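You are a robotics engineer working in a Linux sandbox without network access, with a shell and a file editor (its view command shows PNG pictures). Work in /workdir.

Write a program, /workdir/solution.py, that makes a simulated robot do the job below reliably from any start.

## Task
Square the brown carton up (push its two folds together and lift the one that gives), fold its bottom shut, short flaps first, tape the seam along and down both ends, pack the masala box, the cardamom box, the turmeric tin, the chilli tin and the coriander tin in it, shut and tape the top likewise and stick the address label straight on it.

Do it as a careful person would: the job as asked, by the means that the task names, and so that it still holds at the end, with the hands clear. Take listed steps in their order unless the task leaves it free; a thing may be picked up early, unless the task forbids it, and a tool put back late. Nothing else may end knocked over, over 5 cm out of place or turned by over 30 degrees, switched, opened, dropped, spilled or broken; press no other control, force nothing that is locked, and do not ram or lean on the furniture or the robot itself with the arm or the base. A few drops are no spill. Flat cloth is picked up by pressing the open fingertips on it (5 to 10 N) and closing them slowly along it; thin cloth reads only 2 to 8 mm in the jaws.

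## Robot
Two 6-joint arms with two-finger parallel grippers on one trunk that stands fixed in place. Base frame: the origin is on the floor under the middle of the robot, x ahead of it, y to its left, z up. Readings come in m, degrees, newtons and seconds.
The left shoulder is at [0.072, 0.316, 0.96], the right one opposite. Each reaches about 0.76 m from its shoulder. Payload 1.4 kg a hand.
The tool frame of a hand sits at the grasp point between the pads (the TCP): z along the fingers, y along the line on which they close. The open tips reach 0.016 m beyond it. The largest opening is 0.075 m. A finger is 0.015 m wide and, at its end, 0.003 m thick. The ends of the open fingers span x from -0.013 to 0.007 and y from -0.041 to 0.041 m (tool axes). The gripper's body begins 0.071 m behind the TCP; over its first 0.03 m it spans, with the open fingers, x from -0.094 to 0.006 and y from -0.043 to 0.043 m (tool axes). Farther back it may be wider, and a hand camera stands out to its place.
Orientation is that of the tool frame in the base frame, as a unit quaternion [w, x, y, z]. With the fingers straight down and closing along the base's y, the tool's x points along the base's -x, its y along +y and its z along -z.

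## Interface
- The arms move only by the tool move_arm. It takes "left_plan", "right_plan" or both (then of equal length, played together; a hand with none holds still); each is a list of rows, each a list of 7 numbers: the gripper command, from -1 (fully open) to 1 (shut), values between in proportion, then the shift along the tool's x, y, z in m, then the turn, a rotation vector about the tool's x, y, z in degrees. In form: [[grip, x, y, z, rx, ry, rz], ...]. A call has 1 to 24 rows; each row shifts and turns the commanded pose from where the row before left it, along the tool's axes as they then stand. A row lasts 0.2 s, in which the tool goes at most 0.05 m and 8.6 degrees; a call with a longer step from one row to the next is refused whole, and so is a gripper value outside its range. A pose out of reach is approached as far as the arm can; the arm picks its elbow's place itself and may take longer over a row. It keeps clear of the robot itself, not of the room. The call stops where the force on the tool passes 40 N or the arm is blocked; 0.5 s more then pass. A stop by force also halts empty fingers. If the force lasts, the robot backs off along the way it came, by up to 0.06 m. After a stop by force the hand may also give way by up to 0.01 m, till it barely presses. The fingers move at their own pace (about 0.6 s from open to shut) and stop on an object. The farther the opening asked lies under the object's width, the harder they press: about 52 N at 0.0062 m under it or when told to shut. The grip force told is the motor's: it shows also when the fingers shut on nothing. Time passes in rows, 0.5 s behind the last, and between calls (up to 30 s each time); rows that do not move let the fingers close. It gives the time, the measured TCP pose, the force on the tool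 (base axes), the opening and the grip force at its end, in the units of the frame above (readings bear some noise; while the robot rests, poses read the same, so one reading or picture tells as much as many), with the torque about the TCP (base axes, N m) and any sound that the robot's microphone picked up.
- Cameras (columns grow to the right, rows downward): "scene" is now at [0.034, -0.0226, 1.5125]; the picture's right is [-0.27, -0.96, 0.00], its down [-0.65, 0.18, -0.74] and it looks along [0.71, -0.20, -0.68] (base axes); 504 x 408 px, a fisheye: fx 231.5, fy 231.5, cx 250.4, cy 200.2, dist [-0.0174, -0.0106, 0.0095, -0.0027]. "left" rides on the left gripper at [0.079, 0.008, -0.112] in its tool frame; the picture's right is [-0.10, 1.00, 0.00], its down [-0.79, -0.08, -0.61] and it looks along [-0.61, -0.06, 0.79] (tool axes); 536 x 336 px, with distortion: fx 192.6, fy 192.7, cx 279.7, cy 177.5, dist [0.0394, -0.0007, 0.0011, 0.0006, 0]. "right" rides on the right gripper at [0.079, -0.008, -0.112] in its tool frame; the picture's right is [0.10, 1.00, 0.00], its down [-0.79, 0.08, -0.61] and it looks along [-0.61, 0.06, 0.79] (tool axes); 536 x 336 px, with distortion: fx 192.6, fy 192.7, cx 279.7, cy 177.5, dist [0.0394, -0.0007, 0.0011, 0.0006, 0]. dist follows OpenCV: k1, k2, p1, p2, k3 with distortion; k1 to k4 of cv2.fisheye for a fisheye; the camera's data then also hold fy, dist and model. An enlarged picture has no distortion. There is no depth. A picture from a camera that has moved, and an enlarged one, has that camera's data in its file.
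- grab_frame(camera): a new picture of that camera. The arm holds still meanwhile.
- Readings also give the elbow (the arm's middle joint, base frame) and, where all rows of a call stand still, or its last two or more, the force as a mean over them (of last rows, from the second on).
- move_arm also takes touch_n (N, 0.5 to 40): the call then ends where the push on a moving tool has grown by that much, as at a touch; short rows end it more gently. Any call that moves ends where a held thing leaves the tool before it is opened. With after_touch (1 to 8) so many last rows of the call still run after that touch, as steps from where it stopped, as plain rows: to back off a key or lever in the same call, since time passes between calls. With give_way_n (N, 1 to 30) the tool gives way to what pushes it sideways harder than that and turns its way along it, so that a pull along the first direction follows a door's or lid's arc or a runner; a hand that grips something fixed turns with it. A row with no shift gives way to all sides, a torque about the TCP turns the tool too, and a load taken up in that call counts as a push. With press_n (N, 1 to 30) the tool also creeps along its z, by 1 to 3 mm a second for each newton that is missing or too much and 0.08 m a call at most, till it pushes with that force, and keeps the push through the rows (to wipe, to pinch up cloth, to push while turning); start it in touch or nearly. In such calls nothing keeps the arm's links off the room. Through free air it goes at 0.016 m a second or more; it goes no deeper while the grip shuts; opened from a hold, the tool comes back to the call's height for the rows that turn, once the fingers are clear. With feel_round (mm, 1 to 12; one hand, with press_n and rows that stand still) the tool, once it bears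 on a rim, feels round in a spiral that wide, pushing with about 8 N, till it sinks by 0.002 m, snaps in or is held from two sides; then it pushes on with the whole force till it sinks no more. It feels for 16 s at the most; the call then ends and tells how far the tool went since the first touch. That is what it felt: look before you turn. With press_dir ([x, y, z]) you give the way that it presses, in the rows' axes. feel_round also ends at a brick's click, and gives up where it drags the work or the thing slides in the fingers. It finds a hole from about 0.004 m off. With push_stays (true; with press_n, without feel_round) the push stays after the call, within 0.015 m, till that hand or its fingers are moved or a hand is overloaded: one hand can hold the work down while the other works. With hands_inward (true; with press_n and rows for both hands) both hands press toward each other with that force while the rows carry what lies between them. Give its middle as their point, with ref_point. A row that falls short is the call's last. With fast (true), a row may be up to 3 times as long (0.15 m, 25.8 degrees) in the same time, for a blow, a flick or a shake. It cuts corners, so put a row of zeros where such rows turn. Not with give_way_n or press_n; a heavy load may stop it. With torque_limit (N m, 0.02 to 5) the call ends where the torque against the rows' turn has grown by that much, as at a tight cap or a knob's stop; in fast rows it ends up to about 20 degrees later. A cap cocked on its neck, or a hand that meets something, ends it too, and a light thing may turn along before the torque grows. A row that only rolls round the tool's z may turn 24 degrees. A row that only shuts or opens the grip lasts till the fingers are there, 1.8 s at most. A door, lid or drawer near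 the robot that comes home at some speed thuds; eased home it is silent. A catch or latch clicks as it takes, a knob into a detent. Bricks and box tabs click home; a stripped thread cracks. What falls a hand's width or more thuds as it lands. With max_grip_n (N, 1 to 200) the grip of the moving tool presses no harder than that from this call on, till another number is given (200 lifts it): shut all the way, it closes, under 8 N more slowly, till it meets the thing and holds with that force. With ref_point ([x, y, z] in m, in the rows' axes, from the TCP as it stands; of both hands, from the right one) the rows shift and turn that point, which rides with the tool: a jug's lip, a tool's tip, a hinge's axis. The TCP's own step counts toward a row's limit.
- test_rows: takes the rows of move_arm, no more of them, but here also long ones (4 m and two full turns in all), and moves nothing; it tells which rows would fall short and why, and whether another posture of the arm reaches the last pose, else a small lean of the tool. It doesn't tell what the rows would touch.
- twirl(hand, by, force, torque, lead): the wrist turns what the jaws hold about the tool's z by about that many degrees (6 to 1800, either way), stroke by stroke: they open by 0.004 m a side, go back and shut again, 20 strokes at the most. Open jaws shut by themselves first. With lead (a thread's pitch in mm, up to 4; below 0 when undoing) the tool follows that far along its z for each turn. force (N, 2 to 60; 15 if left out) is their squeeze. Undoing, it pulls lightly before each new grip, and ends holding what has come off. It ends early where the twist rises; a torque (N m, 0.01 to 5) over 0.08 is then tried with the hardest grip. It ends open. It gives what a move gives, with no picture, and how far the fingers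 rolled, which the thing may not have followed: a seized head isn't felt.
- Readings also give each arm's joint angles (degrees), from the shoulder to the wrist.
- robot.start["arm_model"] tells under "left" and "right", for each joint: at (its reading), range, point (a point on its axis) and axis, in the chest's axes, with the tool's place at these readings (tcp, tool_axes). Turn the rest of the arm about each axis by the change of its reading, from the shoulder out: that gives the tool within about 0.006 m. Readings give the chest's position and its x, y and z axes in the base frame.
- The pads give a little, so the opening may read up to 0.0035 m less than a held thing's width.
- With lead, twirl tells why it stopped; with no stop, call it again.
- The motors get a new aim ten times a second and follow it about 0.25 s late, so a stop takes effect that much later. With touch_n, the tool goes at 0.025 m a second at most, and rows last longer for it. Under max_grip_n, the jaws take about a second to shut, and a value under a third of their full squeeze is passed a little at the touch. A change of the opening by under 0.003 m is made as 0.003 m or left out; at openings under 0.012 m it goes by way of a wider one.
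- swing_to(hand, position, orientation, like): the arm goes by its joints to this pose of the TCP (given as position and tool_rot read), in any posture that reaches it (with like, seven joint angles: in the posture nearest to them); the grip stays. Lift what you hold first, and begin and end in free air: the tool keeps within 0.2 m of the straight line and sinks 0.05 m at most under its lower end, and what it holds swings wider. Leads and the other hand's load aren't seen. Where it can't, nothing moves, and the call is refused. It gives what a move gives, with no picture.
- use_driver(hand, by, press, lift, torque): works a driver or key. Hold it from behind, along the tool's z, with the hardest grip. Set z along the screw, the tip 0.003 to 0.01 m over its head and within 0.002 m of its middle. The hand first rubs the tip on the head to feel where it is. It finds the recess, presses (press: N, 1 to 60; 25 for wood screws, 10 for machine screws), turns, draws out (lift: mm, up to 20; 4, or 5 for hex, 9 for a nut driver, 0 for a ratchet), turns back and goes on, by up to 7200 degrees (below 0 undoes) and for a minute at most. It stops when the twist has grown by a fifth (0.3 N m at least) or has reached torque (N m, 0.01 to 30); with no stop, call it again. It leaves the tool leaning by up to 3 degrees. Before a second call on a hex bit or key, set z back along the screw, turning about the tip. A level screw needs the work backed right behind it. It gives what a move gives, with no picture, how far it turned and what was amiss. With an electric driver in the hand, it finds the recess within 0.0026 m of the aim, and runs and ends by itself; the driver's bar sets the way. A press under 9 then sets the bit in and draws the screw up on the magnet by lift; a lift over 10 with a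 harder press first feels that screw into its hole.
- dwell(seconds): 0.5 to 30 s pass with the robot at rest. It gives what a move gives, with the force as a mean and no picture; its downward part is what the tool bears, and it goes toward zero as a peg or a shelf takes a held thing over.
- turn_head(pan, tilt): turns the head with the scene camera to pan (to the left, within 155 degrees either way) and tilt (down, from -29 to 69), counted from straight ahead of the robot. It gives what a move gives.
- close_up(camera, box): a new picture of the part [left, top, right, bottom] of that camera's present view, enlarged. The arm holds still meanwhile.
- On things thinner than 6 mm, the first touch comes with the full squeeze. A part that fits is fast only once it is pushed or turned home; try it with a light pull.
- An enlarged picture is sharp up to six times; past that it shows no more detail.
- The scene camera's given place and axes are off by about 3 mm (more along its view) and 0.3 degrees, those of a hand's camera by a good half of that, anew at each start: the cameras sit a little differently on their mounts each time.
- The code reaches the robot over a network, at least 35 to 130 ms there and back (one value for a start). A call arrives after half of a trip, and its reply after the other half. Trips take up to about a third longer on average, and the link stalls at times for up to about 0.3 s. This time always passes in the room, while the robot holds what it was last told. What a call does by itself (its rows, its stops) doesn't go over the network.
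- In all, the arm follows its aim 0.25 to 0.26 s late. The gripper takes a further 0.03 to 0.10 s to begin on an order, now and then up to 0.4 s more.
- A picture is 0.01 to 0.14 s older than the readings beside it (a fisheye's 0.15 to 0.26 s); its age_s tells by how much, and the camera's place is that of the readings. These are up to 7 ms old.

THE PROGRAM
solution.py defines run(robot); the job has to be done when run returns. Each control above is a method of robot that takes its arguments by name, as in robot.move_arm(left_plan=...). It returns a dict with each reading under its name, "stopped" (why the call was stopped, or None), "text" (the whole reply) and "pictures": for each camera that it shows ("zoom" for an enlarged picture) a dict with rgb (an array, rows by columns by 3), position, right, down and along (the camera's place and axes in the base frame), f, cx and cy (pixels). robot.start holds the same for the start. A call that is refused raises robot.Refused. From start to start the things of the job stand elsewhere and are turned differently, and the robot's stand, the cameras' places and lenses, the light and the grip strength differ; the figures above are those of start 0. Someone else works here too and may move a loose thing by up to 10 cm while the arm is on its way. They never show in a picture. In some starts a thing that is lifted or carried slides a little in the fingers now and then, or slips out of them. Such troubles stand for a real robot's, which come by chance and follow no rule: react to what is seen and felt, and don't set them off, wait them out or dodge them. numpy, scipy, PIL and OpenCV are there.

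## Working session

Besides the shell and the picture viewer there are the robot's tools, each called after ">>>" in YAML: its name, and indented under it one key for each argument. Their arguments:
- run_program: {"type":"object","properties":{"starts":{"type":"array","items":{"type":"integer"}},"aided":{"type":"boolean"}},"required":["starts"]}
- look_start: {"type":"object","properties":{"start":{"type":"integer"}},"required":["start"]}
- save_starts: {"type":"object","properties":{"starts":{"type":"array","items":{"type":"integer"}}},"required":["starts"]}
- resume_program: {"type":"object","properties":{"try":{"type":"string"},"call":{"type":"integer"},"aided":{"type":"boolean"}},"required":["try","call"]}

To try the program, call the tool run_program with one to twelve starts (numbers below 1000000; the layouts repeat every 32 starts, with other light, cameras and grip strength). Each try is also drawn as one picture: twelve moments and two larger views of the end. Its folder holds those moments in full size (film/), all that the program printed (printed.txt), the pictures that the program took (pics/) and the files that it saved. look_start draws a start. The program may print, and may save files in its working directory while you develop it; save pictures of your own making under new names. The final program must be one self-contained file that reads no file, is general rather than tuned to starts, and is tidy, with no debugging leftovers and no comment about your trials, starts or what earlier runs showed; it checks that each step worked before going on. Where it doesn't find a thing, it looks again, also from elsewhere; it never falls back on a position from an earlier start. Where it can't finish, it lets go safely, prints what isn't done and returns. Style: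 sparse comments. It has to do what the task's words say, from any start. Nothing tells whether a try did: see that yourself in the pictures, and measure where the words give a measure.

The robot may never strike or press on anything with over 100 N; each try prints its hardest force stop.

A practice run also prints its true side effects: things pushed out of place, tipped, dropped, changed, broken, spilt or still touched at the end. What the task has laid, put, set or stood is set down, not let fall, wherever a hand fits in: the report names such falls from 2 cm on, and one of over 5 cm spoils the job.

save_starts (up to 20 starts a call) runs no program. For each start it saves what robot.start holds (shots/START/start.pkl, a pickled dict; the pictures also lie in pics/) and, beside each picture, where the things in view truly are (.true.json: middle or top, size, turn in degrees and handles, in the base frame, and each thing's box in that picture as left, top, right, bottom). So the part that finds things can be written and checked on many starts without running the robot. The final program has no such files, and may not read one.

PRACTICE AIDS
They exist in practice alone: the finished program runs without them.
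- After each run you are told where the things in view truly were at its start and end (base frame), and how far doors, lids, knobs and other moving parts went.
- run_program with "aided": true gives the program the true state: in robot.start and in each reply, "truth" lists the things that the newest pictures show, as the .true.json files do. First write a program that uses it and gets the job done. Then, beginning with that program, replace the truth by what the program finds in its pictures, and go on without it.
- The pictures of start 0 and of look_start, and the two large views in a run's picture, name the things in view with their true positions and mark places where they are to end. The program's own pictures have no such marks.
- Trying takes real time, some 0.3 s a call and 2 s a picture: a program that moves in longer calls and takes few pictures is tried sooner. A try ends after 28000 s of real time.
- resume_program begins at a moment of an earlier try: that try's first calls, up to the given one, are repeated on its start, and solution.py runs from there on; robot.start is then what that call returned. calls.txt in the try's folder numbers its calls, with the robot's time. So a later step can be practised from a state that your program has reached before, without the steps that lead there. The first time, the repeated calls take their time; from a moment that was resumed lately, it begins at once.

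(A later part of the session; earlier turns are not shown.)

View /tmp/m.png

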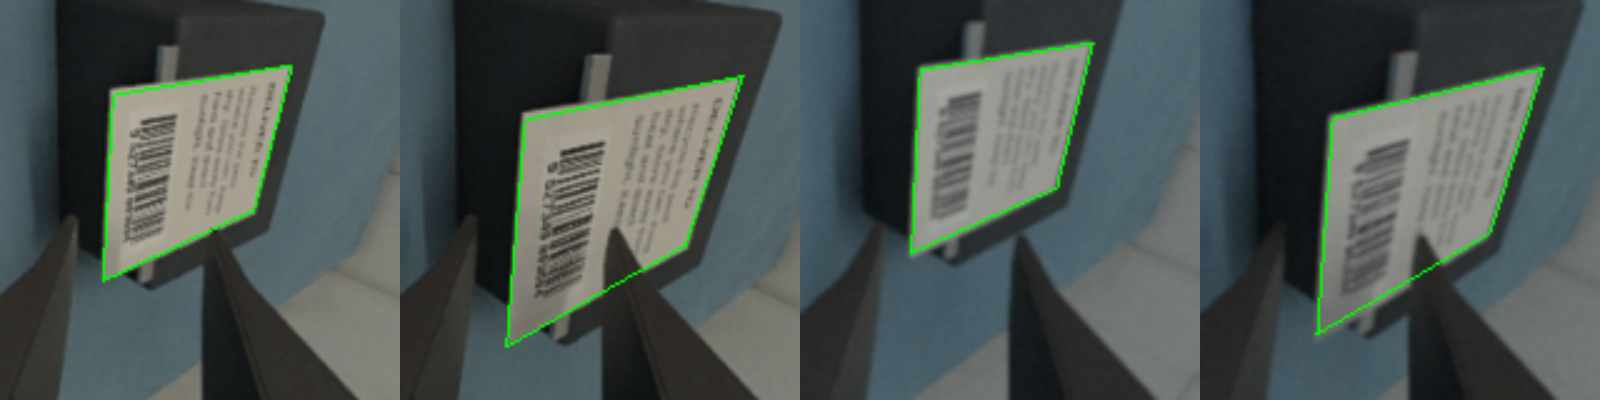

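```bash
cd /workdir/dev; wc -l base.py see.py job.py dbg.py e1.py e2.py; cat e1.py; cat e2.py; cat upto; cat mk.sh
```

```text
   394 base.py
   394 see.py
  1426 job.py
   127 dbg.py
     3 e1.py
     3 e2.py
  2347 total
ALL = ['survey', 'square', 'park_gun', 'stand_tube', 'crease_flaps', 'shut_short', 'shut_bottom', 'tape_seam', 'turn_over', 'spread_flaps', 'pack', 'shut_top', 'tape_seam2', 'return_gun', 'turn_box', 'take_label', 'stick_label']
def run(robot):
    stages(Job(robot), ALL, LAST)
def run(robot):
    stages(Job(robot), ['survey', 'take_label'])
PEEK = ['label']
#!/bin/bash
# usage: upto STAGE [tags to look at]
cd /workdir/dev; echo "LAST = '$1'; PEEK = '$2'.split()" > /tmp/last.py; ./mk.sh e1.py /tmp/last.py
#!/bin/bash
cd /workdir/dev; cat base.py see.py job.py dbg.py "$@" > /workdir/solution.py; python3 -m py_compile /workdir/solution.py; python3 -m pyflakes /workdir/solution.py 2>/dev/null
```

```bash
cd /workdir/dev; cat base.py
```

```text
from contextlib import suppress
from functools import lru_cache, partial

import numpy as np
import cv2
from scipy.spatial.transform import Rotation as Rot
from scipy.optimize import least_squares

TABLE = 0.74
X, Y, Z = np.eye(3)
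SWEEP = np.array([1.0, 1.0, 0.8, 0.5, 0.5, 0.3])
STIFFNESS = np.array([350.0, 350.0, 350.0, 10.0, 11.0, 10.0])


def vec(*a):
    return np.array(a, float)


def unit(v):
    v = np.asarray(v, float)
    return v / np.linalg.norm(v)


def rot(axis, deg):
    return Rot.from_rotvec(unit(axis) * np.radians(deg)).as_matrix()


def turn_between(Ra, Rb):
    return Rot.from_matrix(Ra.T @ Rb).as_rotvec(degrees=True)


def tool(z, x):
    """Tool frame with the fingers along z and the camera on the side of x."""
    z = unit(z)
    x = unit(np.asarray(x, float) - z * np.dot(x, z))
    return np.column_stack([x, np.cross(z, x), z])


def down(yaw=0.0):
    return rot(Z, yaw) @ tool(-Z, -X)


def wrap(a, period=360.0):
    return (a + period / 2) % period - period / 2


def heading(v):
    return np.degrees(np.arctan2(v[1], v[0]))


def sincos(deg):
    return np.sin(np.radians(deg)), np.cos(np.radians(deg))


def yawed(deg):
    s, c = sincos(deg)
    return np.array([[c, -s, 0], [s, c, 0], [0, 0, 1.0]])


def lifted(p, z):
    return vec(p[0], p[1], z)


class Chain:
    def __init__(self, model, chest, side):
        used = [0, 1, 3, 4, 5, 6]
        self.side = side
        self.at = np.radians(np.array(model['at'])[used])
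        self.limits = np.radians(np.array(model['range'])[used])
        self.points = np.array(model['point'])[used] + chest
        self.axes = np.array([unit(a) for a in np.array(model['axis'])[used]])
        self.cross = [np.cross(np.eye(3), a) for a in self.axes]
        self.tcp = np.array(model['tcp']) + chest
        self.R = Rot.from_matrix(np.array(model['tool_axes']).T).as_matrix()
        self.level = [v[0] for v in self.fk(np.radians([[0, 0, 90, 0, 90, 0]]))]
        self.base = lifted(self.level[2][0], 0)

    def fk(self, Q):
        """Tool positions and orientations, and the joints' points and axes, for rows of joint angles."""
        R, t, P, A = np.tile(np.eye(3), (len(Q), 1, 1)), np.zeros((len(Q), 3)), [], []
        for i in range(6):
            P.append(R @ self.points[i] + t)
            A.append(R @ self.axes[i])
            a, K = (Q[:, i] - self.at[i])[:, None, None], self.cross[i]
            R = R @ (np.eye(3) + np.sin(a) * K + (1 - np.cos(a)) * (K @ K))
            t = P[-1] - R @ self.points[i]
        return R @ self.tcp + t, R @ self.R, np.stack(P, 1), np.stack(A, 1)

    def ik(self, p, R):
        """Joint angles for one or many poses, and their margin in degrees to the limits (below 0: out of reach)."""
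        tcp, flat, (_, shoulder, elbow, knuckle, wrist, _), _ = self.level
        wrist, fore, upper = lifted(wrist, knuckle[2]), knuckle - elbow, elbow[2] - shoulder[2]
        M = R @ flat.T
        w = p + M @ (wrist - tcp) - self.base
        swing = np.arctan2(w[..., 1], w[..., 0])
        c, s = np.cos(swing), np.sin(swing)
        aside = M[..., 1, :] * c[..., None] - M[..., 0, :] * s[..., None]
        pitch = np.arctan2(-M[..., 2, 0], M[..., 0, 0] * c + M[..., 1, 0] * s)
        link, long = wrist[0] - knuckle[0], np.hypot(fore[0], fore[2])
        out = np.hypot(w[..., 0], w[..., 1]) - link * np.cos(pitch) - shoulder[0] + self.base[0]
        up = w[..., 2] + link * np.sin(pitch) - shoulder[2]
        bend = np.arccos(np.clip((out ** 2 + up ** 2 - upper ** 2 - long ** 2) / (2 * upper * long), -1, 1))
        q2 = np.arctan2(out, up) - np.arctan2(long * np.sin(bend), upper + long * np.cos(bend))
        q3 = bend + np.arctan2(fore[2], fore[0])
        q = np.stack([-self.side * swing, q2, q3, pitch - q2 - q3 + np.pi / 2, np.pi / 2 + self.side * np.arcsin(np.clip(aside[..., 0], -1, 1)),
                      self.side * np.arctan2(aside[..., 2], aside[..., 1])], -1)
        margin = np.minimum(q - self.limits[:, 0], self.limits[:, 1] - q).min(-1)
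        return q, np.degrees(np.minimum(margin, 0.5 * bend - 0.12))


class Arm:
    def __init__(self, name, start):
        self.name = name
        self.side = 1 if name == 'left' else -1
        self.chain = Chain(start['arm_model'][name], np.array(start['chest position']), self.side)
        self.let_go()
        self.read(start)
        self.resync()
        self.grip = 1.0 if self.squeeze > 5 else opening(self.gap)

    def read(self, r):
        n = self.name
        w, x, y, z = r[n + '_tool_rot']
        self.p = np.array(r[n + '_position'])
        self.R = Rot.from_quat([x, y, z, w]).as_matrix()
        self.q = np.radians(np.array(r[n + '_joint angles'])[[0, 1, 3, 4, 5, 6]])
        self.force = np.array(r.get(n + '_mean force', r[n + '_contact_force']))
        self.torque = np.array(r[n + '_wrist_torque'])
        self.gap = r[n + '_finger_gap']
        self.squeeze = r[n + '_gripper_force']

    @property
    def tip(self):
        return self.p + 0.016 * self.R[:, 2]

    def let_go(self):
        self.load, self.put_back = np.zeros((0, 4)), None

    def resync(self):
        self.cp, self.cR = self.sent = self.p, self.R
        self.trim, self.twist = np.zeros(3), np.eye(3)

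    def balls(self, Q, gap, loaded=True):
        """Centres and radii of balls that cover arm, hand and load, for rows of joint angles."""
        p, R, P, A = self.chain.fk(np.atleast_2d(Q))
        hand = np.vstack([hand_spheres(gap), self.load[:None if loaded else 0]])
        joints = (p + R @ vec(-0.044, 0, -0.185), P[:, 3], P[:, 2], P[:, 1])
        links = [np.linspace(a, b, n, axis=1) for a, b, n in zip(joints, joints[1:], (3, 7, 7))]
        motor = joints[0] + 0.062 * self.side * A[:, 4]
        centres = np.concatenate([p[:, None] + hand[:, :3] @ R.transpose(0, 2, 1), motor[:, None], *links], axis=1)
        return centres, np.r_[hand[:, 3], np.full(18, 0.038)]

    def loaded(self, p, R, *pushes):
        """The command under which the soft arm rests at p, R while it exerts each (force, at point)."""
        q = self.chain.ik(p, R)[0][None]
        p0, _, P, A = (v[0] for v in self.chain.fk(q))
        tau = sum(np.cross(A, at - P) @ force for force, at in pushes)
        p1, R1, _, _ = self.chain.fk(q + tau / STIFFNESS)
        return p + p1[0] - p0, R1[0]

    def margin(self, p, R):
        return self.chain.ik(p, R)[1]

    def leant(self, p, R, margin=5):
        """R with the fingers leant outward as far as the arm needs to reach p."""
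        leans = Rot.from_rotvec(np.arange(0, 60, 1.5)[:, None] * unit(np.cross(p - self.chain.base, Z)), degrees=True).as_matrix() @ R
        return leans[np.argmax(self.margin(p, leans) > margin)]


def opening(gap):
    return float(np.clip(1 - 2 * gap / 0.075, -1, 1))


def subdivided(ways, step, turn):
    """Ways of equal length, filled in so that no row of any of them shifts or turns too far."""
    full = [[way[0]] for way in ways]
    for k in range(1, len(ways[0])):
        legs = [(way[k][0] - way[k - 1][0], turn_between(way[k - 1][1], way[k][1])) for way in ways]
        n = max(1, *(int(np.ceil(max(np.linalg.norm(d) / step, np.linalg.norm(r) / turn) - 1e-6)) for d, r in legs))
        for rows, way, (d, r) in zip(full, ways, legs):
            (p, R, _), grip = way[k - 1], way[k][2]
            rows += [(p + d * s, R @ Rot.from_rotvec(r * s, degrees=True).as_matrix(), grip) for s in np.arange(1, n + 1) / n]
    return full


class Upset(Exception):
    """A step went wrong in a way that another try may mend."""


class Body:
    def __init__(self, robot):
        self.robot = robot
        self.L, self.R = Arm('left', robot.start), Arm('right', robot.start)
        self.last = robot.start
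        self.heard = []
        self.blocks = {'table': [(vec(0.7, 0, TABLE - 0.1), np.eye(3), vec(1.0, 2.0, 0.2))],
                       'trunk': [(vec(-0.03, 0, 1.1), np.eye(3), vec(0.1, 0.12, 1.0)), (vec(0.04, 0, 0.875), np.eye(3), vec(0.232, 0.824, 0.03))]}
        self.dice = np.random.default_rng(0)

    def take(self, r):
        if 'left_position' in r:
            self.L.read(r)
            self.R.read(r)
            self.last = r
            self.heard += str(r.get('heard', '')).split(', ')
        return r

    def move(self, paths, step=0.035, turn=7.5, rest=0, strict=True, **options):
        """Plays waypoints (position, orientation, grip) of one or both arms in step. Tells why it stopped, if it did."""
        wanted, ways = {}, []
        for a, way in paths.items():
            wanted[a] = (a.cp, a.cR, a.grip)
            ways.append([(*a.sent, a.grip)])
            for k in range(max(len(w) for w in paths.values())):
                p, R, g = (old if new is None else new for old, new in zip(wanted[a], (*way[min(k, len(way) - 1)], None, None)))
                wanted[a] = (p, a.leant(p, R, 0), g)
                ways[-1].append((p + a.trim, a.twist @ wanted[a][1], g))
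        ways = [[way[0]] + [(p, a.leant(p, R, 0), g) for p, R, g in way[1:]] for a, way in zip(paths, subdivided(ways, step, turn))]
        ways = dict(zip(paths, subdivided(ways, 0.049, 8.5)))
        rows = {a: [[float(v) for v in (g, *(R0.T @ (p - p0)), *turn_between(R0, R))] for (p0, R0, _), (p, R, g) in zip(way, way[1:])]
                + [[float(way[-1][2])] + [0.0] * 6] * rest for a, way in ways.items()}
        total = len(next(iter(rows.values())))
        size = int(np.ceil(total / np.ceil(total / 24)))
        for i in range(0, total, size):
            r = self.take(self.robot.move_arm(**{a.name + '_plan': rows[a][i:i + size] for a in paths}, **options))
            why = r['stopped'] or next((k for k in r if 'out of reach' in k), None)
            if why:
                for a in paths:
                    a.resync()
                    a.grip = rows[a][i][0]
                lost = [a for a in (self.L, self.R) if 'left the tool' in why and a.name + ' hand' in why and len(a.load)]
                for a in lost:
                    a.let_go()
                if strict or lost:
                    raise Upset(why)
                return why
        for a in paths:
            a.cp, a.cR, a.grip = np.array(wanted[a][0]), np.array(wanted[a][1]), wanted[a][2]
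            a.sent = ways[a][-1][:2]
        return None

    def settle(self, *arms, pose=None, within=0.002):
        """Trims the commands till the soft arms read the wanted poses."""
        for _ in range(3):
            off = {a: pose or (a.cp, a.cR) for a in arms}
            off = {a: (p, R) for a, (p, R) in off.items()
                   if np.linalg.norm(p - a.p) > within or np.linalg.norm(turn_between(a.R, R)) > 1.2}
            if not off:
                return
            for a, (p, R) in off.items():
                a.trim = a.trim + p - a.p
                a.twist = a.twist @ R @ a.R.T
            self.move({a: [(None,)] for a in off}, rest=1)

    def feel(self, poses, way, start=0.008, most=0.014):
        """Moves the hands in small steps along way till each bears on something. Tells how far beyond its pose that is."""
        self.move({a: [(p - start * way, *more)] for a, (p, *more) in poses.items()}, step=0.014)
        going = list(poses)
        for depth in np.arange(0.005 - start, most + 0.003, 0.005):
            before = {a: a.p for a in going}
            self.move({a: [(poses[a][0] + depth * way,)] for a in going}, rest=1)
            going = [a for a in going if (a.p - before[a]) @ way > 0.0022]
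            if not going:
                break
        return {a: (a.p - poses[a][0]) @ way for a in poses}

    def other(self, arm):
        return self.R if arm is self.L else self.L

    def room(self, arm, Q, gap, beside=None, ignore=()):
        """How far the arm stays from the things and from the other arm, for rows of joint angles."""
        c, r = arm.balls(Q, gap)
        blocks = [k for name, ks in self.blocks.items() if name not in ignore for k in ks]
        least = np.min([(outside(c, *k) - r).min(1) for k in blocks], axis=0)
        other = self.other(arm)
        c2, r2 = other.balls(other.q if beside is None else beside, other.gap)
        return np.min([least, apart(c, r, c2, r2), apart(c[:, :-17], r[:-17], c[:, -5:], r[-5:])], axis=0)

    def route(self, arm, goal, gap, wide=0.028):
        """Joint corners of a short way to the goal that keeps off everything known."""
        ends = np.array([arm.q, goal])
        tight = self.room(arm, ends, gap) - 0.004
        tips = arm.chain.fk(ends)[0]

        def lack(way):
            Q = np.vstack([np.linspace(a, b, 2 + int(np.abs(b - a).max() / 0.07)) for a, b in zip(way, way[1:])])
            near = np.linalg.norm(arm.chain.fk(Q)[0][:, None] - tips, axis=2)
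            return (np.minimum(wide, (tight + 0.2 * near).min(1)) - self.room(arm, Q, gap)).max()

        def cost(way):
            return 400 * max(lack(way), 0) + sum(np.linalg.norm((b - a) * SWEEP) for a, b in zip(way, way[1:]))

        if lack(ends) <= 0:
            return ends
        low, high = (arm.chain.limits + vec(0.12, -0.12)).T
        lifts = [np.radians([0, -a, -e, 0, 0, 0]) for a in (0, 10, 25) for e in (0, 15, 30)]
        ways = [np.array([ends[0], *np.clip(ends + d, low, high), ends[1]]) for d in lifts]
        best, way = min(((cost(w), w) for w in ways), key=lambda cw: cw[0])
        for k in range(400):
            if k >= 40 and k % 20 == 0 and lack(way) <= 0.001:
                break
            trial = way.copy()
            moved = self.dice.choice([[1, 0], [0, 1], [1, 1]])[:, None] * self.dice.normal(0, self.dice.choice([0.05, 0.15, 0.4]), 6)
            trial[1:3] = np.clip(trial[1:3] + moved, low, high)
            c = cost(trial)
            if c < best:
                best, way = c, trial
        return way

    def travel(self, goals, **options):
        """Takes arms through free air to poses (position, orientation and grip, if that changes)."""
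        for a, (p, R, *grip) in goals.items():
            R = a.leant(p, R, 0)
            gap = max(a.gap, 0.0375 * (1 - grip[0])) if grip else a.gap
            for last in (False, True):
                way = self.route(a, a.chain.ik(p, R)[0], gap)
                Q = np.vstack([np.linspace(u, v, 2 + int(np.abs(v - u).max() / 0.17))[1:] for u, v in zip(way, way[1:])])
                a.trim, a.twist = np.zeros(3), np.eye(3)
                poses = list(zip(*a.chain.fk(Q)[:2]))[:-1] + [(p, R)]
                why = self.move({a: [(*w, *grip) for w in poses]}, strict=last, **{'step': 0.045, 'turn': 8.4, **options})
                if not why:
                    break
                if 'out of reach' not in why:
                    raise Upset(why)

    def go(self, arm, p=None, R=None, grip=None, **options):
        return self.move({arm: [(p, R, grip)]}, **options)

    def play(self, *way, **options):
        return self.move({a: [poses[a] for poses in way] for a in way[0]}, **options)


class View:
    def __init__(self, pic):
        self.rgb = np.asarray(pic['rgb'])
        self.o = np.array(pic['position'], float)
        self.R = Rot.from_matrix(np.column_stack([pic['right'], pic['down'], pic['along']])).as_matrix()
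        self.K = np.array([[pic['f'], 0, pic['cx']], [0, pic.get('fy', pic['f']), pic['cy']], [0, 0, 1.0]])
        self.fisheye = pic.get('model') == 'fisheye'
        self.dist = np.array(pic.get('dist', np.zeros(5)), float)

    def project(self, points):
        c = (np.asarray(points, float) - self.o) @ self.R
        flat = c.reshape(-1, 3)
        k = self.dist
        if self.fisheye:
            r = np.hypot(flat[:, 0], flat[:, 1]) + 1e-12
            t = np.arctan2(r, flat[:, 2])
            s = t * (1 + k[0] * t ** 2 + k[1] * t ** 4 + k[2] * t ** 6 + k[3] * t ** 8) / r
            u, v = flat[:, 0] * s, flat[:, 1] * s
        else:
            x, y = (flat[:, :2] / np.maximum(flat[:, 2:], 1e-3)).T
            r2 = np.minimum(x * x + y * y, 9.0)
            s = 1 + k[0] * r2 + k[1] * r2 ** 2
            u = x * s + 2 * k[2] * x * y + k[3] * (r2 + 2 * x * x)
            v = y * s + k[2] * (r2 + 2 * y * y) + 2 * k[3] * x * y
        uv = np.stack([u * self.K[0, 0] + self.K[0, 2], v * self.K[1, 1] + self.K[1, 2]], -1)
        return uv.reshape(c.shape[:-1] + (2,))

    def rays(self, uv):
        uv = np.asarray(uv, float)
        undo = cv2.fisheye.undistortPoints if self.fisheye else cv2.undistortPoints
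        n = undo(uv.reshape(-1, 1, 2), self.K, self.dist).reshape(-1, 2)
        return (np.c_[n, np.ones(len(n))] @ self.R.T).reshape(uv.shape[:-1] + (3,))

    def on_plane(self, uv, z):
        d = self.rays(uv)
        return self.o + d * (z - self.o[2]) / d[..., 2:]


@lru_cache(64)
def hand_spheres(gap):
    """Rows of x, y, z, radius in the tool frame."""
    s = []
    for z, thick in ((0.013, 0.003), (0.004, 0.006), (-0.008, 0.009), (-0.022, 0.013), (-0.038, 0.019), (-0.055, 0.026)):
        r, back = thick / 2, -0.005 - 1.26 * (0.015 - z)
        for x in np.linspace(0.006 - r, back + r, 2 + int(-back / 0.015)):
            s += [(x, side * (gap / 2 + r), z, r) for side in (-1, 1)]
    s += [(x, y, -0.083, 0.012) for x in np.linspace(-0.085, -0.006, 6) for y in np.linspace(-0.035, 0.035, 5)]
    s += [(-0.044, 0, z, 0.032) for z in (-0.115, -0.14, -0.165)]
    s += [(0.08, 0, -0.125, 0.019), (0.055, 0, -0.13, 0.013), (0.03, 0, -0.13, 0.013), (0.005, 0, -0.13, 0.013)]
    return np.array(s)


def apart(centres, radii, others, sizes):
    """The least gap between two sets of balls, for each row."""
    d = (centres ** 2).sum(2)[:, :, None] + (others ** 2).sum(2)[:, None] - 2 * centres @ others.transpose(0, 2, 1)
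    return (np.sqrt(np.maximum(d, 0)) - radii[:, None] - sizes).min((1, 2))


def outside(points, middle, axes, size):
    """Signed distance of points from a block."""
    d = np.abs((points - middle) @ axes) - np.asarray(size) / 2
    return np.linalg.norm(np.maximum(d, 0), axis=-1) + np.minimum(d.max(-1), 0)
```

```bash
cd /workdir/dev; cat see.py
```

```text
LENGTH, WIDTH, HEIGHT, FLAP = 0.22, 0.15, 0.101, 0.076
BLUE = vec(86, 103, 117)
PACKET, TIN = vec(0.085, 0.048, 0.036), vec(0.054, 0.054, 0.041)
GOODS = {'masala box': (PACKET, 13, 29, 0.47), 'cardamom box': (PACKET, 155, 192, 0.37), 'turmeric tin': (TIN, 39, 56, 0.56),
         'chilli tin': (TIN, -14, 12, 0.48), 'coriander tin': (TIN, 66, 125, 0.3)}
LABEL = vec(0.114, 0.076, 0.0)
LABEL_Z = TABLE + 0.075
CORNERS = np.array([[i, j, k] for i in (-0.5, 0.5) for j in (-0.5, 0.5) for k in (-0.5, 0.5)])
RING = np.array([[np.cos(a) / 2, np.sin(a) / 2, k] for a in np.linspace(0, 2 * np.pi, 20, endpoint=False) for k in (-0.5, 0.5)])


def placed(parts, pose, z=TABLE):
    """Point sets of a thing's convex parts, taken from its own frame to the pose x, y, yaw."""
    return [p @ yawed(pose[2]).T + (pose[0], pose[1], z) for p in parts]


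class Picture(View):
    """A view whose colours are balanced on the table's blue."""

    def __init__(self, pic, blue=None, mount=np.zeros(6)):
        super().__init__(pic)
        self.o, self.R = self.o + mount[:3], Rot.from_rotvec(mount[3:]).as_matrix() @ self.R
        self.blue = self.table_colour() if blue is None else blue
        rgb = (cv2.GaussianBlur(self.rgb, (0, 0), 0.7) * (BLUE / self.blue)).astype(np.float32)
        self.hue, self.sat, self.val = cv2.split(cv2.cvtColor(rgb / 255, cv2.COLOR_RGB2HSV))
        r, g, b = cv2.split(np.log(rgb + 4))
        self.warm = r - b
        tint = np.log(BLUE + 4)
        off = np.hypot(r - b - tint[0] + tint[2], 1.5 * (g - b - tint[1] + tint[2]))
        self.table = (np.clip(1.9 - off / 0.11, 0, 1) * (self.val > 0.14)).astype(np.float32)
        self.free = np.ones(self.val.shape, np.float32)

    def cover(self, centres, radii):
        """Leaves out of all fits what these balls hide."""
        for c, r in zip(centres, radii):
            if (c - self.o) @ self.R[:, 2] > 0.02:
                rim = self.project(c + 2 * r * (RING[::2] * (1, 1, 0)) @ tool(c - self.o, self.R[:, 1]).T)
                cv2.fillConvexPoly(self.free, np.clip(rim, -5000, 5000).astype(np.int32), 0)

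    def ignore(self, other, mask):
        """Leaves out of all fits what the mask marks in another picture from the same place."""
        h, w = self.free.shape
        uv = other.project(self.o + self.rays(np.stack(np.meshgrid(np.arange(0, w, 3), np.arange(0, h, 3)), -1) + 1))
        self.free *= 1 - cv2.resize(cv2.remap(mask.astype(np.float32), uv.astype(np.float32), None, cv2.INTER_LINEAR), (w, h))
        return self

    def table_colour(self):
        h, w = self.rgb.shape[:2]
        u = self.project([(x, y, TABLE) for x in np.arange(0.33, 0.86, 0.01) for y in np.arange(-0.58, 0.62, 0.01)
                          if (vec(x, y, TABLE) - self.o) @ self.R[:, 2] > 0.05]).astype(int)
        u = u[(u >= 0).all(1) & (u < (w, h)).all(1)]
        seen = cv2.blur(self.rgb, (3, 3))[u[:, 1], u[:, 0]] + 1.0
        seen = seen[seen[:, 1] > 0.7 * np.median(seen[:, 1])]
        cold = seen[:, 2] / seen[:, 0]
        return np.median(seen[cold > 0.9 * np.percentile(cold, 80)], 0)

    def coloured(self, low, high, sat):
        return ((self.hue - low) % 360 < high - low) & (self.sat > sat) & (self.val > 0.13)

    def card(self):
        """Speaks for cardboard (1) or for bare table (-1) at each pixel."""
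        return (np.clip(self.warm / 0.12 - 1, 0, 1) * self.coloured(18, 65, 0.1) - self.table).astype(np.float32)

    def mask(self, parts):
        mask = np.zeros(self.rgb.shape[:2], np.uint8)
        for part in parts:
            cv2.fillConvexPoly(mask, cv2.convexHull(np.clip(self.project(part) * 16, -1e5, 1e5).astype(np.int32)), 1, shift=4)
        return mask

    def total(self, score, parts):
        mask = self.mask(parts)
        return cv2.mean(score, mask)[0] * cv2.countNonZero(mask)

    def share(self, score, parts):
        return cv2.mean(score.astype(np.float32), self.mask(parts) & (self.free > 0))[0]

    def fit(self, score, shape, guesses, steps, rounds=5, keep=1):
        """The parameters whose outline takes in the most score, sought from the best few guesses."""
        score = score.astype(np.float32) * self.free
        moves = np.diag(steps)[np.array(steps) > 0]
        moves = [*moves, *(0.7 * (a + s * b) for i, a in enumerate(moves[:4]) for b in moves[:i] for s in (-1, 1))]

        def climb(best, x, size):
            for _ in range(12):
                before = best
                for d in (s * size * m for m in moves for s in (-1, 1)):
                    if (g := self.total(score, shape(x + d))) > best:
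                        best, x = g, x + d
                if best == before:
                    break
            return best, x

        found = [(self.total(score, shape(g)), np.array(g, float)) for g in guesses]
        for k in range(rounds):
            found = [climb(*f, 0.5 ** k) for f in sorted(found, key=lambda f: -f[0])[:1 if k else keep]]
        return found[0][1]

    def blobs(self, mask, z, join=5):
        """Area in square metres and place of each patch of the mask, if it lies level at height z; the largest first."""
        grown = cv2.dilate(mask.astype(np.uint8), np.ones((join, join), np.uint8))
        count, index = cv2.connectedComponents(grown)
        found = []
        for k in np.flatnonzero(np.bincount(index[mask], minlength=count) > 12):
            uv = np.argwhere((index == k) & mask)[:, ::-1]
            p = self.on_plane(uv.mean(0), z)
            if self.rays(uv.mean(0))[2] < 0:
                d = p - self.o
                found.append((len(uv) * (d @ self.R[:, 2]) ** 3 / self.K[0, 0] ** 2 / -d[2], p))
        return sorted(found, key=lambda k: -k[0])


PLATE = (0.156, -0.0745, 0.412, -0.409, 0.89)


def find_mount(pic):
    """The head camera's error in place and turn, from the edges of the robot's own base plate."""
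    front, back, left, right, z = PLATE
    marks = [((x, y, z), d) for x, d in ((front, X), (back, -X)) for y in np.linspace(-0.39, 0.39, 36) if x > 0 or abs(y) > 0.12]
    marks += [((x, y, z), d) for y, d in ((left, Y), (right, -Y)) for x in np.linspace(-0.066, 0.148, 28)]
    at, out = (np.array(m) for m in zip(*(m for m in marks if pic.free[tuple(pic.project(m[0]).astype(int)[::-1])])))
    k = np.arange(-0.022, 0.0221, 0.0005)
    uv = pic.project(at[:, None] + k[:, None] * out[:, None]).astype(np.float32)
    line = cv2.remap(pic.rgb.astype(np.float32).sum(2), uv, None, cv2.INTER_LINEAR)
    rise = np.clip(line[:, 12:] - line[:, :-12], 0.01, None) ** 4
    rays = at + out * (rise @ k[6:-6] / rise.sum(1))[:, None] - pic.o

    def misses(m):
        d, o = Rot.from_rotvec(m[3:]).apply(rays), pic.o + m[:3]
        off = ((o + d * (z - o[2]) / d[:, 2:] - at) * out).sum(1) / 0.0008
        return np.r_[np.sign(off) * np.sqrt(np.log1p(off ** 2)), m / (0.003, 0.003, 0.004, 0.004, 0.004, 0.004)]

    return least_squares(misses, np.zeros(6), x_scale=0.003).x


def find_table(pic):
    """The table's front edge, its right and left ends, and the foot of the card that stands on it."""
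    xs, ys = np.arange(0.1, 1.2, 0.004), np.arange(-1.0, 1.0, 0.004)
    uv = pic.project(np.stack([*np.meshgrid(xs, ys, indexing='ij'), np.full((len(xs), len(ys)), TABLE)], -1))
    top = cv2.remap((pic.table * (pic.val > 0.25)).astype(np.float32), uv.astype(np.float32), None, cv2.INTER_LINEAR) > 0.5
    index = cv2.connectedComponents(cv2.morphologyEx(top.astype(np.uint8), cv2.MORPH_OPEN, np.ones((3, 3), np.uint8)))[1]
    top = index == np.bincount(index[index > 0]).argmax()
    front, back = xs[top.sum(1) > 70][[0, -1]]
    right, left = ys[top.sum(0) > 50][[0, -1]]
    seen_to = (top * xs[:, None]).max(0)
    hidden = (seen_to < back - 0.08) & (ys > right + 0.1) & (ys < left - 0.1)
    if hidden.sum() < 20:
        return front + 0.005, right, left, (back, 0.0, 0.01)
    foot = np.percentile(seen_to[hidden], 40)
    return front + 0.005, right, left, (foot, *ys[hidden & (seen_to < foot + 0.045)][[0, -1]])


def goods_shape(name, pose, base=TABLE):
    size = GOODS[name][0]
    return placed([(RING if size is TIN else CORNERS) * size], pose, base + size[2] / 2)


def goods_colour(pic, name):
    """Where its colour shows, where that cannot be shaded cardboard, and what speaks for or against it at each pixel."""
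    own = pic.coloured(*GOODS[name][1:])
    sure = own & ~(pic.coloured(24, 39, 0) & (pic.sat < 0.66))
    return own, sure, np.where(own, 1.3 + 0.7 * sure, 0.7 * (pic.val > 0.3) - 1.4 * pic.table - 1.2 * pic.coloured(29, 48, 0.3) * (pic.sat < 0.62))


def find_goods(pic, name, where):
    """Pose of a packet or tin that stands on the table at a place that where accepts."""
    (own, _, score), packet = goods_colour(pic, name), GOODS[name][0] is PACKET
    found = []
    for area, p in [k for k in pic.blobs(own, TABLE + 0.025, 9) if 0.0002 < k[0] < 0.009 and where(k[1])][:4]:
        guesses = [(*p[:2], a) for a in (range(0, 180, 15) if packet else [0])]
        pose = pic.fit(score, lambda x: goods_shape(name, x), guesses, (0.008, 0.008, 10 * packet))
        found.append((pic.share(score, goods_shape(name, pose)), pose))
    fits, pose = max(found, key=lambda k: k[0], default=(0, None))
    return pose if fits > 0.45 else None


def find_goods_near(pic, name, pose, base=TABLE):
    """How far it is from where it should be, across the line of sight, and how far it is turned."""
    score = goods_colour(pic, name)[2]
    across = tool(lifted(pose, base + 0.02) - pic.o, pic.R[:, 0])[:, :2]

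    def shape(x):
        return [goods_shape(name, pose + (0, 0, x[2]), base)[0] + across @ x[:2]]

    x = pic.fit(score, shape, [(a, b, 0) for a in (-0.015, 0, 0.015) for b in (-0.015, 0, 0.015)], (0.006, 0.006, 6 * (GOODS[name][0] is PACKET)), 4)
    if DEBUG: print(name, x.round(3), round(pic.share(score, shape(x)), 2))  #D
    return (across @ x[:2], x[2]) if pic.share(score, shape(x)) > 0.45 else None


def find_held(pic, name, near, base):
    score = goods_colour(pic, name)[2]
    guesses = [near + (x, y, 0) for x in (-0.012, 0, 0.012) for y in (-0.012, 0, 0.012)]
    pose = pic.fit(score, lambda x: goods_shape(name, x, base), guesses, (0.005, 0.005, 0), 3)
    return pose if pic.share(score, goods_shape(name, pose, base)) > 0.45 else None


def find_packed(pic, name, box, rim):
    """Pose of a thing in the open carton, of which only a part may show."""
    (_, sure, score), packet = goods_colour(pic, name), GOODS[name][0] is PACKET
    mouth = pic.mask(placed([CORNERS * (LENGTH - 0.006, WIDTH - 0.006, 0)], box, rim))
    blobs = [p for area, p in pic.blobs(sure & (mouth > 0), TABLE + 0.04, 3) if area > 0.0003]
    if blobs:
        guesses = [(*(p[:2] + (x, y)), box[2] + a) for p in blobs[:3] for x in (-0.02, 0) for y in (-0.015, 0.015) for a in (0, 45, 90, 135)[:1 + 3 * packet]]
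        return pic.fit(np.minimum(score, 2 * sure + 0.3) * mouth, lambda x: goods_shape(name, x, TABLE + 0.007), guesses, (0.008, 0.008, 8 * packet), 4, 2)


DEBUG = False  #D
GUN_RED = [RING * (0.071, 0.071, 0.002) + (0.037, 0.0085, 0.056), CORNERS * (0.124, 0.022, 0.021) + (-0.0897, -0.0178, 0.029)]
GUN_ROLL = [RING * (0.11, 0.11, 0.048) + (0.037, 0.0085, 0.029)]


def find_gun(pic, where, guesses=None):
    red, roll = pic.coloured(-14, 14, 0.5), pic.coloured(20, 48, 0.58)
    score = red - 0.5 * pic.table - 0.5 * roll
    guesses = guesses or [(*(p - yawed(a) @ part.mean(0))[:2], a) for area, p in pic.blobs(red, TABLE + 0.05)[:4] if area > 0.001 and where(p)
                          for part in GUN_RED for a in range(0, 360, 8)]
    if guesses:
        pose = pic.fit(score, lambda x: placed(GUN_RED, x), guesses, (0.008, 0.008, 4))
        if pic.share(score, placed(GUN_RED, pose)) > 0.4:
            return pose


def gun_red(pic):
    return pic.coloured(-16, 14, 0.45) & (pic.free > 0)


def find_grip(pic, p, R, grip):
    """The hand's new grip on the gun, whose handle has slid or tipped between the pads."""
    score = np.where(gun_red(pic), 1, -1.0 * (pic.val > 0.16))

    def slid(x):
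        return grip[0] + (x[0], 0, x[1]), rot(Y, x[2]) @ grip[1]

    def shape(x):
        at, Q = slid(x)
        return [p + (part - at) @ Q @ R.T for part in GUN_RED]

    x = pic.fit(score, shape, [(d, 0, a) for d in np.arange(-0.1, 0.03, 0.02) for a in range(-40, 41, 10)], (0.006, 0.003, 3), 4, 3)
    print('grip', (1000 * x[:2]).round(), x[2].round(1))  #D
    return slid(x)


def find_label(pic, where):
    """Pose of the label on its feeder; the yaw points from its free end into the feeder."""
    white = (pic.val > 0.5) & (pic.sat < 0.2)
    dark = (pic.val < 0.32) & (pic.sat < 0.3)
    score = cv2.morphologyEx(white.astype(np.uint8), cv2.MORPH_CLOSE, np.ones((5, 5), np.uint8)) * 1.5 - 0.5
    guesses = [(*p[:2], a) for area, p in pic.blobs(white, LABEL_Z) if 0.003 < area < 0.012 and where(p) for a in range(0, 180, 10)]
    if guesses:
        pose = pic.fit(score, lambda x: placed([CORNERS * LABEL], x, LABEL_Z), guesses, (0.006, 0.006, 4))
        if pic.share(score, placed([CORNERS * LABEL], pose, LABEL_Z)) > 0.5:
            ends = [pic.share(dark, placed([CORNERS * (0.02, 0.1, 0) + s * 0.072 * X], pose, LABEL_Z)) for s in (1, -1)]
            return vec(*pose[:2], wrap(pose[2] + 180 * (ends[1] > ends[0] + 0.2 or pose[2] > 90 and ends[0] < ends[1] + 0.2)))


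FLAT = [CORNERS * (HEIGHT + 2 * FLAP, LENGTH + WIDTH - 0.002, 0.004) + 0.006 * Z]


def find_flat(pic, where):
    """Pose of the flat carton; with yaw 0 the fold that lifts is on the right."""
    score = pic.card() - 1.5 * pic.coloured(0, 60, 0.62)
    guesses = [(*p[:2], a) for area, p in pic.blobs(score > 0.5, TABLE) if area > 0.03 and where(p) for a in range(-90, 90, 10)]
    if guesses:
        pose = pic.fit(score, lambda x: placed(FLAT, x), guesses, (0.016, 0.016, 5), 6)
        slots = [min(pic.share(pic.val, placed([CORNERS * (0.05, 0.003, 0) + (x, y, 0.01)], pose)) for y in s * np.arange(0.023, 0.048, 0.002))
                 for s in (1, -1) for x in (-0.09, 0.09)]
        if pic.share(score, placed(FLAT, pose)) > 0.4:
            return vec(*pose[:2], wrap(pose[2] + 180 * (sum(slots[2:]) < 0.85 * sum(slots[:2]))))


def tube_shape(pose):
    """The carton on its long wall, with the short walls raised by pose[3]; x, y and yaw are those that it had when flat."""
    s, c = sincos(pose[3])
    ends = ((LENGTH + WIDTH) / 2, (WIDTH - LENGTH) / 2)
    return placed([np.array([(x, y - up * WIDTH * c + 0.0015 * np.sign(y), up * (WIDTH * s + 0.004))
                             for x in (-HEIGHT / 2 - FLAP, HEIGHT / 2 + FLAP) for y in ends for up in (0, 1)])], pose)


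def carton_places(pic, score, z, near):
    return [p for area, p in pic.blobs(score * pic.free > 0.5, z)[:2] if area > 0.01 and np.linalg.norm(p[:2] - near[:2]) < 0.3]


def find_tube(pic, near):
    score = pic.card() - 1.5 * pic.coloured(0, 60, 0.62)
    places = [near, *(p + d * Y for p in carton_places(pic, score, TABLE + 0.05, near) for d in (-0.06, -0.03, 0))]
    guesses = [(*p[:2], near[2] + turn, a) for p in places for turn in (-10, 0, 10) for a in range(2, 100, 14)]
    pose = pic.fit(score, lambda x: tube_shape((*x[:3], min(x[3], 100))), guesses, (0.012, 0.012, 4, 6))
    return pose if pic.share(score, tube_shape(pose)) > 0.5 else None


def box_shape(pose, rim):
    """The standing carton: x, y, yaw, its shear, and how far the flaps lean in (short left and right, long far and near)."""
    long, short = (LENGTH / 2 + 0.002) * X, yawed(-pose[3]) @ Y * -(WIDTH / 2 + 0.002)
    parts = [] if rim > TABLE + 0.15 else [np.array([i * long + j * short for i in (-1, 1) for j in (-1, 1)])]
    for angle, middle, half in zip(pose[4:], (long, -long, short, -short), (short, -short, -long, long)):
        s, c = sincos(min(angle, 90))
        lean, top = FLAP * (c * Z - s * unit(np.cross(Z, half))), (rim - TABLE) * Z
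        parts.append(np.array([middle + k * half + h for k in (-1, 1) for h in (0 * Z, top)]))
        parts.append(np.array([middle + k * half + top + h for k in (-0.98, 0.98) for h in (0 * Z, lean)]))
    return placed(parts, pose)


def carton_score(pic):
    return (2 * np.clip(pic.card(), 0, 1) - np.clip(pic.val / 0.15 - 0.6, 0, 1) - 2 * pic.coloured(-20, 18, 0.5)).astype(np.float32)


def upended_shape(pose):
    """The carton on its end, open toward the robot."""
    return placed([CORNERS * (FLAP + HEIGHT, WIDTH + 0.004, LENGTH + 0.004)], pose, TABLE + LENGTH / 2)


def find_upended(pic, near):
    score = carton_score(pic)
    guesses = [(*p[:2], near[2] + turn) for p in (near, *carton_places(pic, score, TABLE + 0.15, near)) for turn in range(-40, 41, 10)]
    pose = pic.fit(score, upended_shape, guesses, (0.012, 0.012, 5))
    return pose if pic.share(score, upended_shape(pose)) > 0.5 else None


def find_box(pic, near, rim, flaps, span=45):
    score = carton_score(pic)
    loose = max(flaps[:2]) < 55 and rim > TABLE + 0.15
    places = [near, *carton_places(pic, score, (rim + TABLE) / 2 + 0.02, near)]
    guesses = [(*p[:2], near[2] + turn, shear, *flaps) for p in places for turn in range(-span, span + 1, 15) for shear in (0, -30, 30)[:1 + 2 * loose]]
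    pose = pic.fit(score, lambda x: box_shape(x, rim), guesses, (0.012, 0.012, 5, 6 * loose, 0, 0, 0, 0), 3, 1 + span // 15)
    guesses = [pose] + [(*pose[:6], a, b) for a in (0, 25, 50) for b in (0, 25, 50) if min(flaps[:2]) > 60 > max(flaps[2:])]
    pose = pic.fit(score, lambda x: box_shape(x, rim), guesses, (0.004, 0.004, 2, 2 * loose, *(10 * (a < 60) for a in flaps)), 4, 3)
    pose[2] = near[2] + wrap(pose[2] - near[2], 180)
    return pose if pic.share(score, box_shape(pose, rim)) > 0.5 else None


def flaps_raised(pic, pose, rim):
    """How much cardboard shows where each long flap would stick out, if it had sprung back."""
    shut, far, near = (pic.mask(box_shape((*pose, 0, 90, 90, *flaps), rim)) for flaps in ((90, 90), (47, 90), (90, 47)))
    around = (cv2.dilate(shut, np.ones((7, 7), np.uint8)) == 0) * pic.free
    return [(np.clip(pic.card(), 0, 1) * around * up).sum() / ((around * up).sum() + 20) for up in (far, near)]


def tape_along(pic, pose, rim):
    """How much richer in colour the seam is than the flaps beside it, at seven places."""
    def colour(s, w):
        return pic.share(pic.sat, placed([CORNERS * (0.02, 0.016, 0) + (s, w, 0.003)], pose, rim))

    return np.array([colour(s, 0) - (colour(s, 0.055) + colour(s, -0.055)) / 2 for s in np.linspace(-0.098, 0.098, 7)])


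def evenly_lit(pic, parts):
    dark, bright = np.percentile(pic.val[pic.mask(parts) > 0], (20, 90))
    return dark > 0.8 * bright


def find_label_near(pic, near):
    """Middle of the label at close range, where its size tells how far off it is."""
    score = 2.0 * cv2.morphologyEx(((pic.val > 0.45) & (pic.sat < 0.2)).astype(np.uint8), cv2.MORPH_CLOSE, np.ones((9, 9), np.uint8)) - 1
    middle = lifted(near, LABEL_Z)

    def shape(x):
        return [placed([CORNERS * LABEL], x, LABEL_Z)[0] + x[3] * unit(middle - pic.o)]

    x = pic.fit(score, shape, [(*near, 0)], (0.006, 0.006, 4, 0.01))
    if pic.share(score, shape(x)) > 0.75 and abs(wrap(x[2] - near[2])) < 12:
        return shape(x)[0].mean(0)


def label_shape(edge, yaw, slope, droop):
    """The label leads off from the middle of its held edge at that slope, and bends down by droop."""
    s, c = sincos(slope + droop * (1 - np.linspace(0.93, 0.07, 7) ** 3))
    spine = np.vstack([np.zeros(3), np.cumsum(np.c_[c, 0 * c, -s], 0) * LABEL[0] / 7])
    return placed([np.array([p + k * LABEL[1] * Y for p in pair for k in (-0.5, 0.5)]) for pair in zip(spine, spine[1:])], (*edge[:2], yaw), edge[2])


def paper(pic):
    """Speaks for the printed label or for the carton at each pixel."""
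    white = cv2.morphologyEx(((pic.val > 0.42) & (pic.sat < 0.24) & (pic.table < 0.1)).astype(np.uint8), cv2.MORPH_CLOSE, np.ones((7, 7), np.uint8))
    return np.where(white, 1, -np.abs(pic.card()))


def find_held_label(pic, edge, yaw):
    """The middle of the held edge, and the yaw."""
    score = paper(pic)

    def shape(x):
        return label_shape(edge + (*x[:2], 0), yaw + x[2], *x[3:])

    x = pic.fit(score, shape, [(a, b, 0, 16, 35) for a in (-0.012, 0, 0.012) for b in (-0.012, 0, 0.012)], (0.004, 0.004, 3, 6, 8))
    print('held label', x.round(3), pic.share(score, shape(x)))  #D
    return vec(*(edge[:2] + x[:2]), yaw + x[2]) if pic.share(score, shape(x)) > 0.5 else None


def find_stuck_label(pic, near, z):
    score = paper(pic)
    guesses = [near + (x, y, a) for x in (-0.03, 0, 0.03) for y in (-0.03, 0, 0.03) for a in (-15, 0, 15)]
    pose = pic.fit(score, lambda x: placed([CORNERS * LABEL], x, z), guesses, (0.008, 0.008, 4))
    return pose, pic.share(score, placed([CORNERS * LABEL], pose, z))
```

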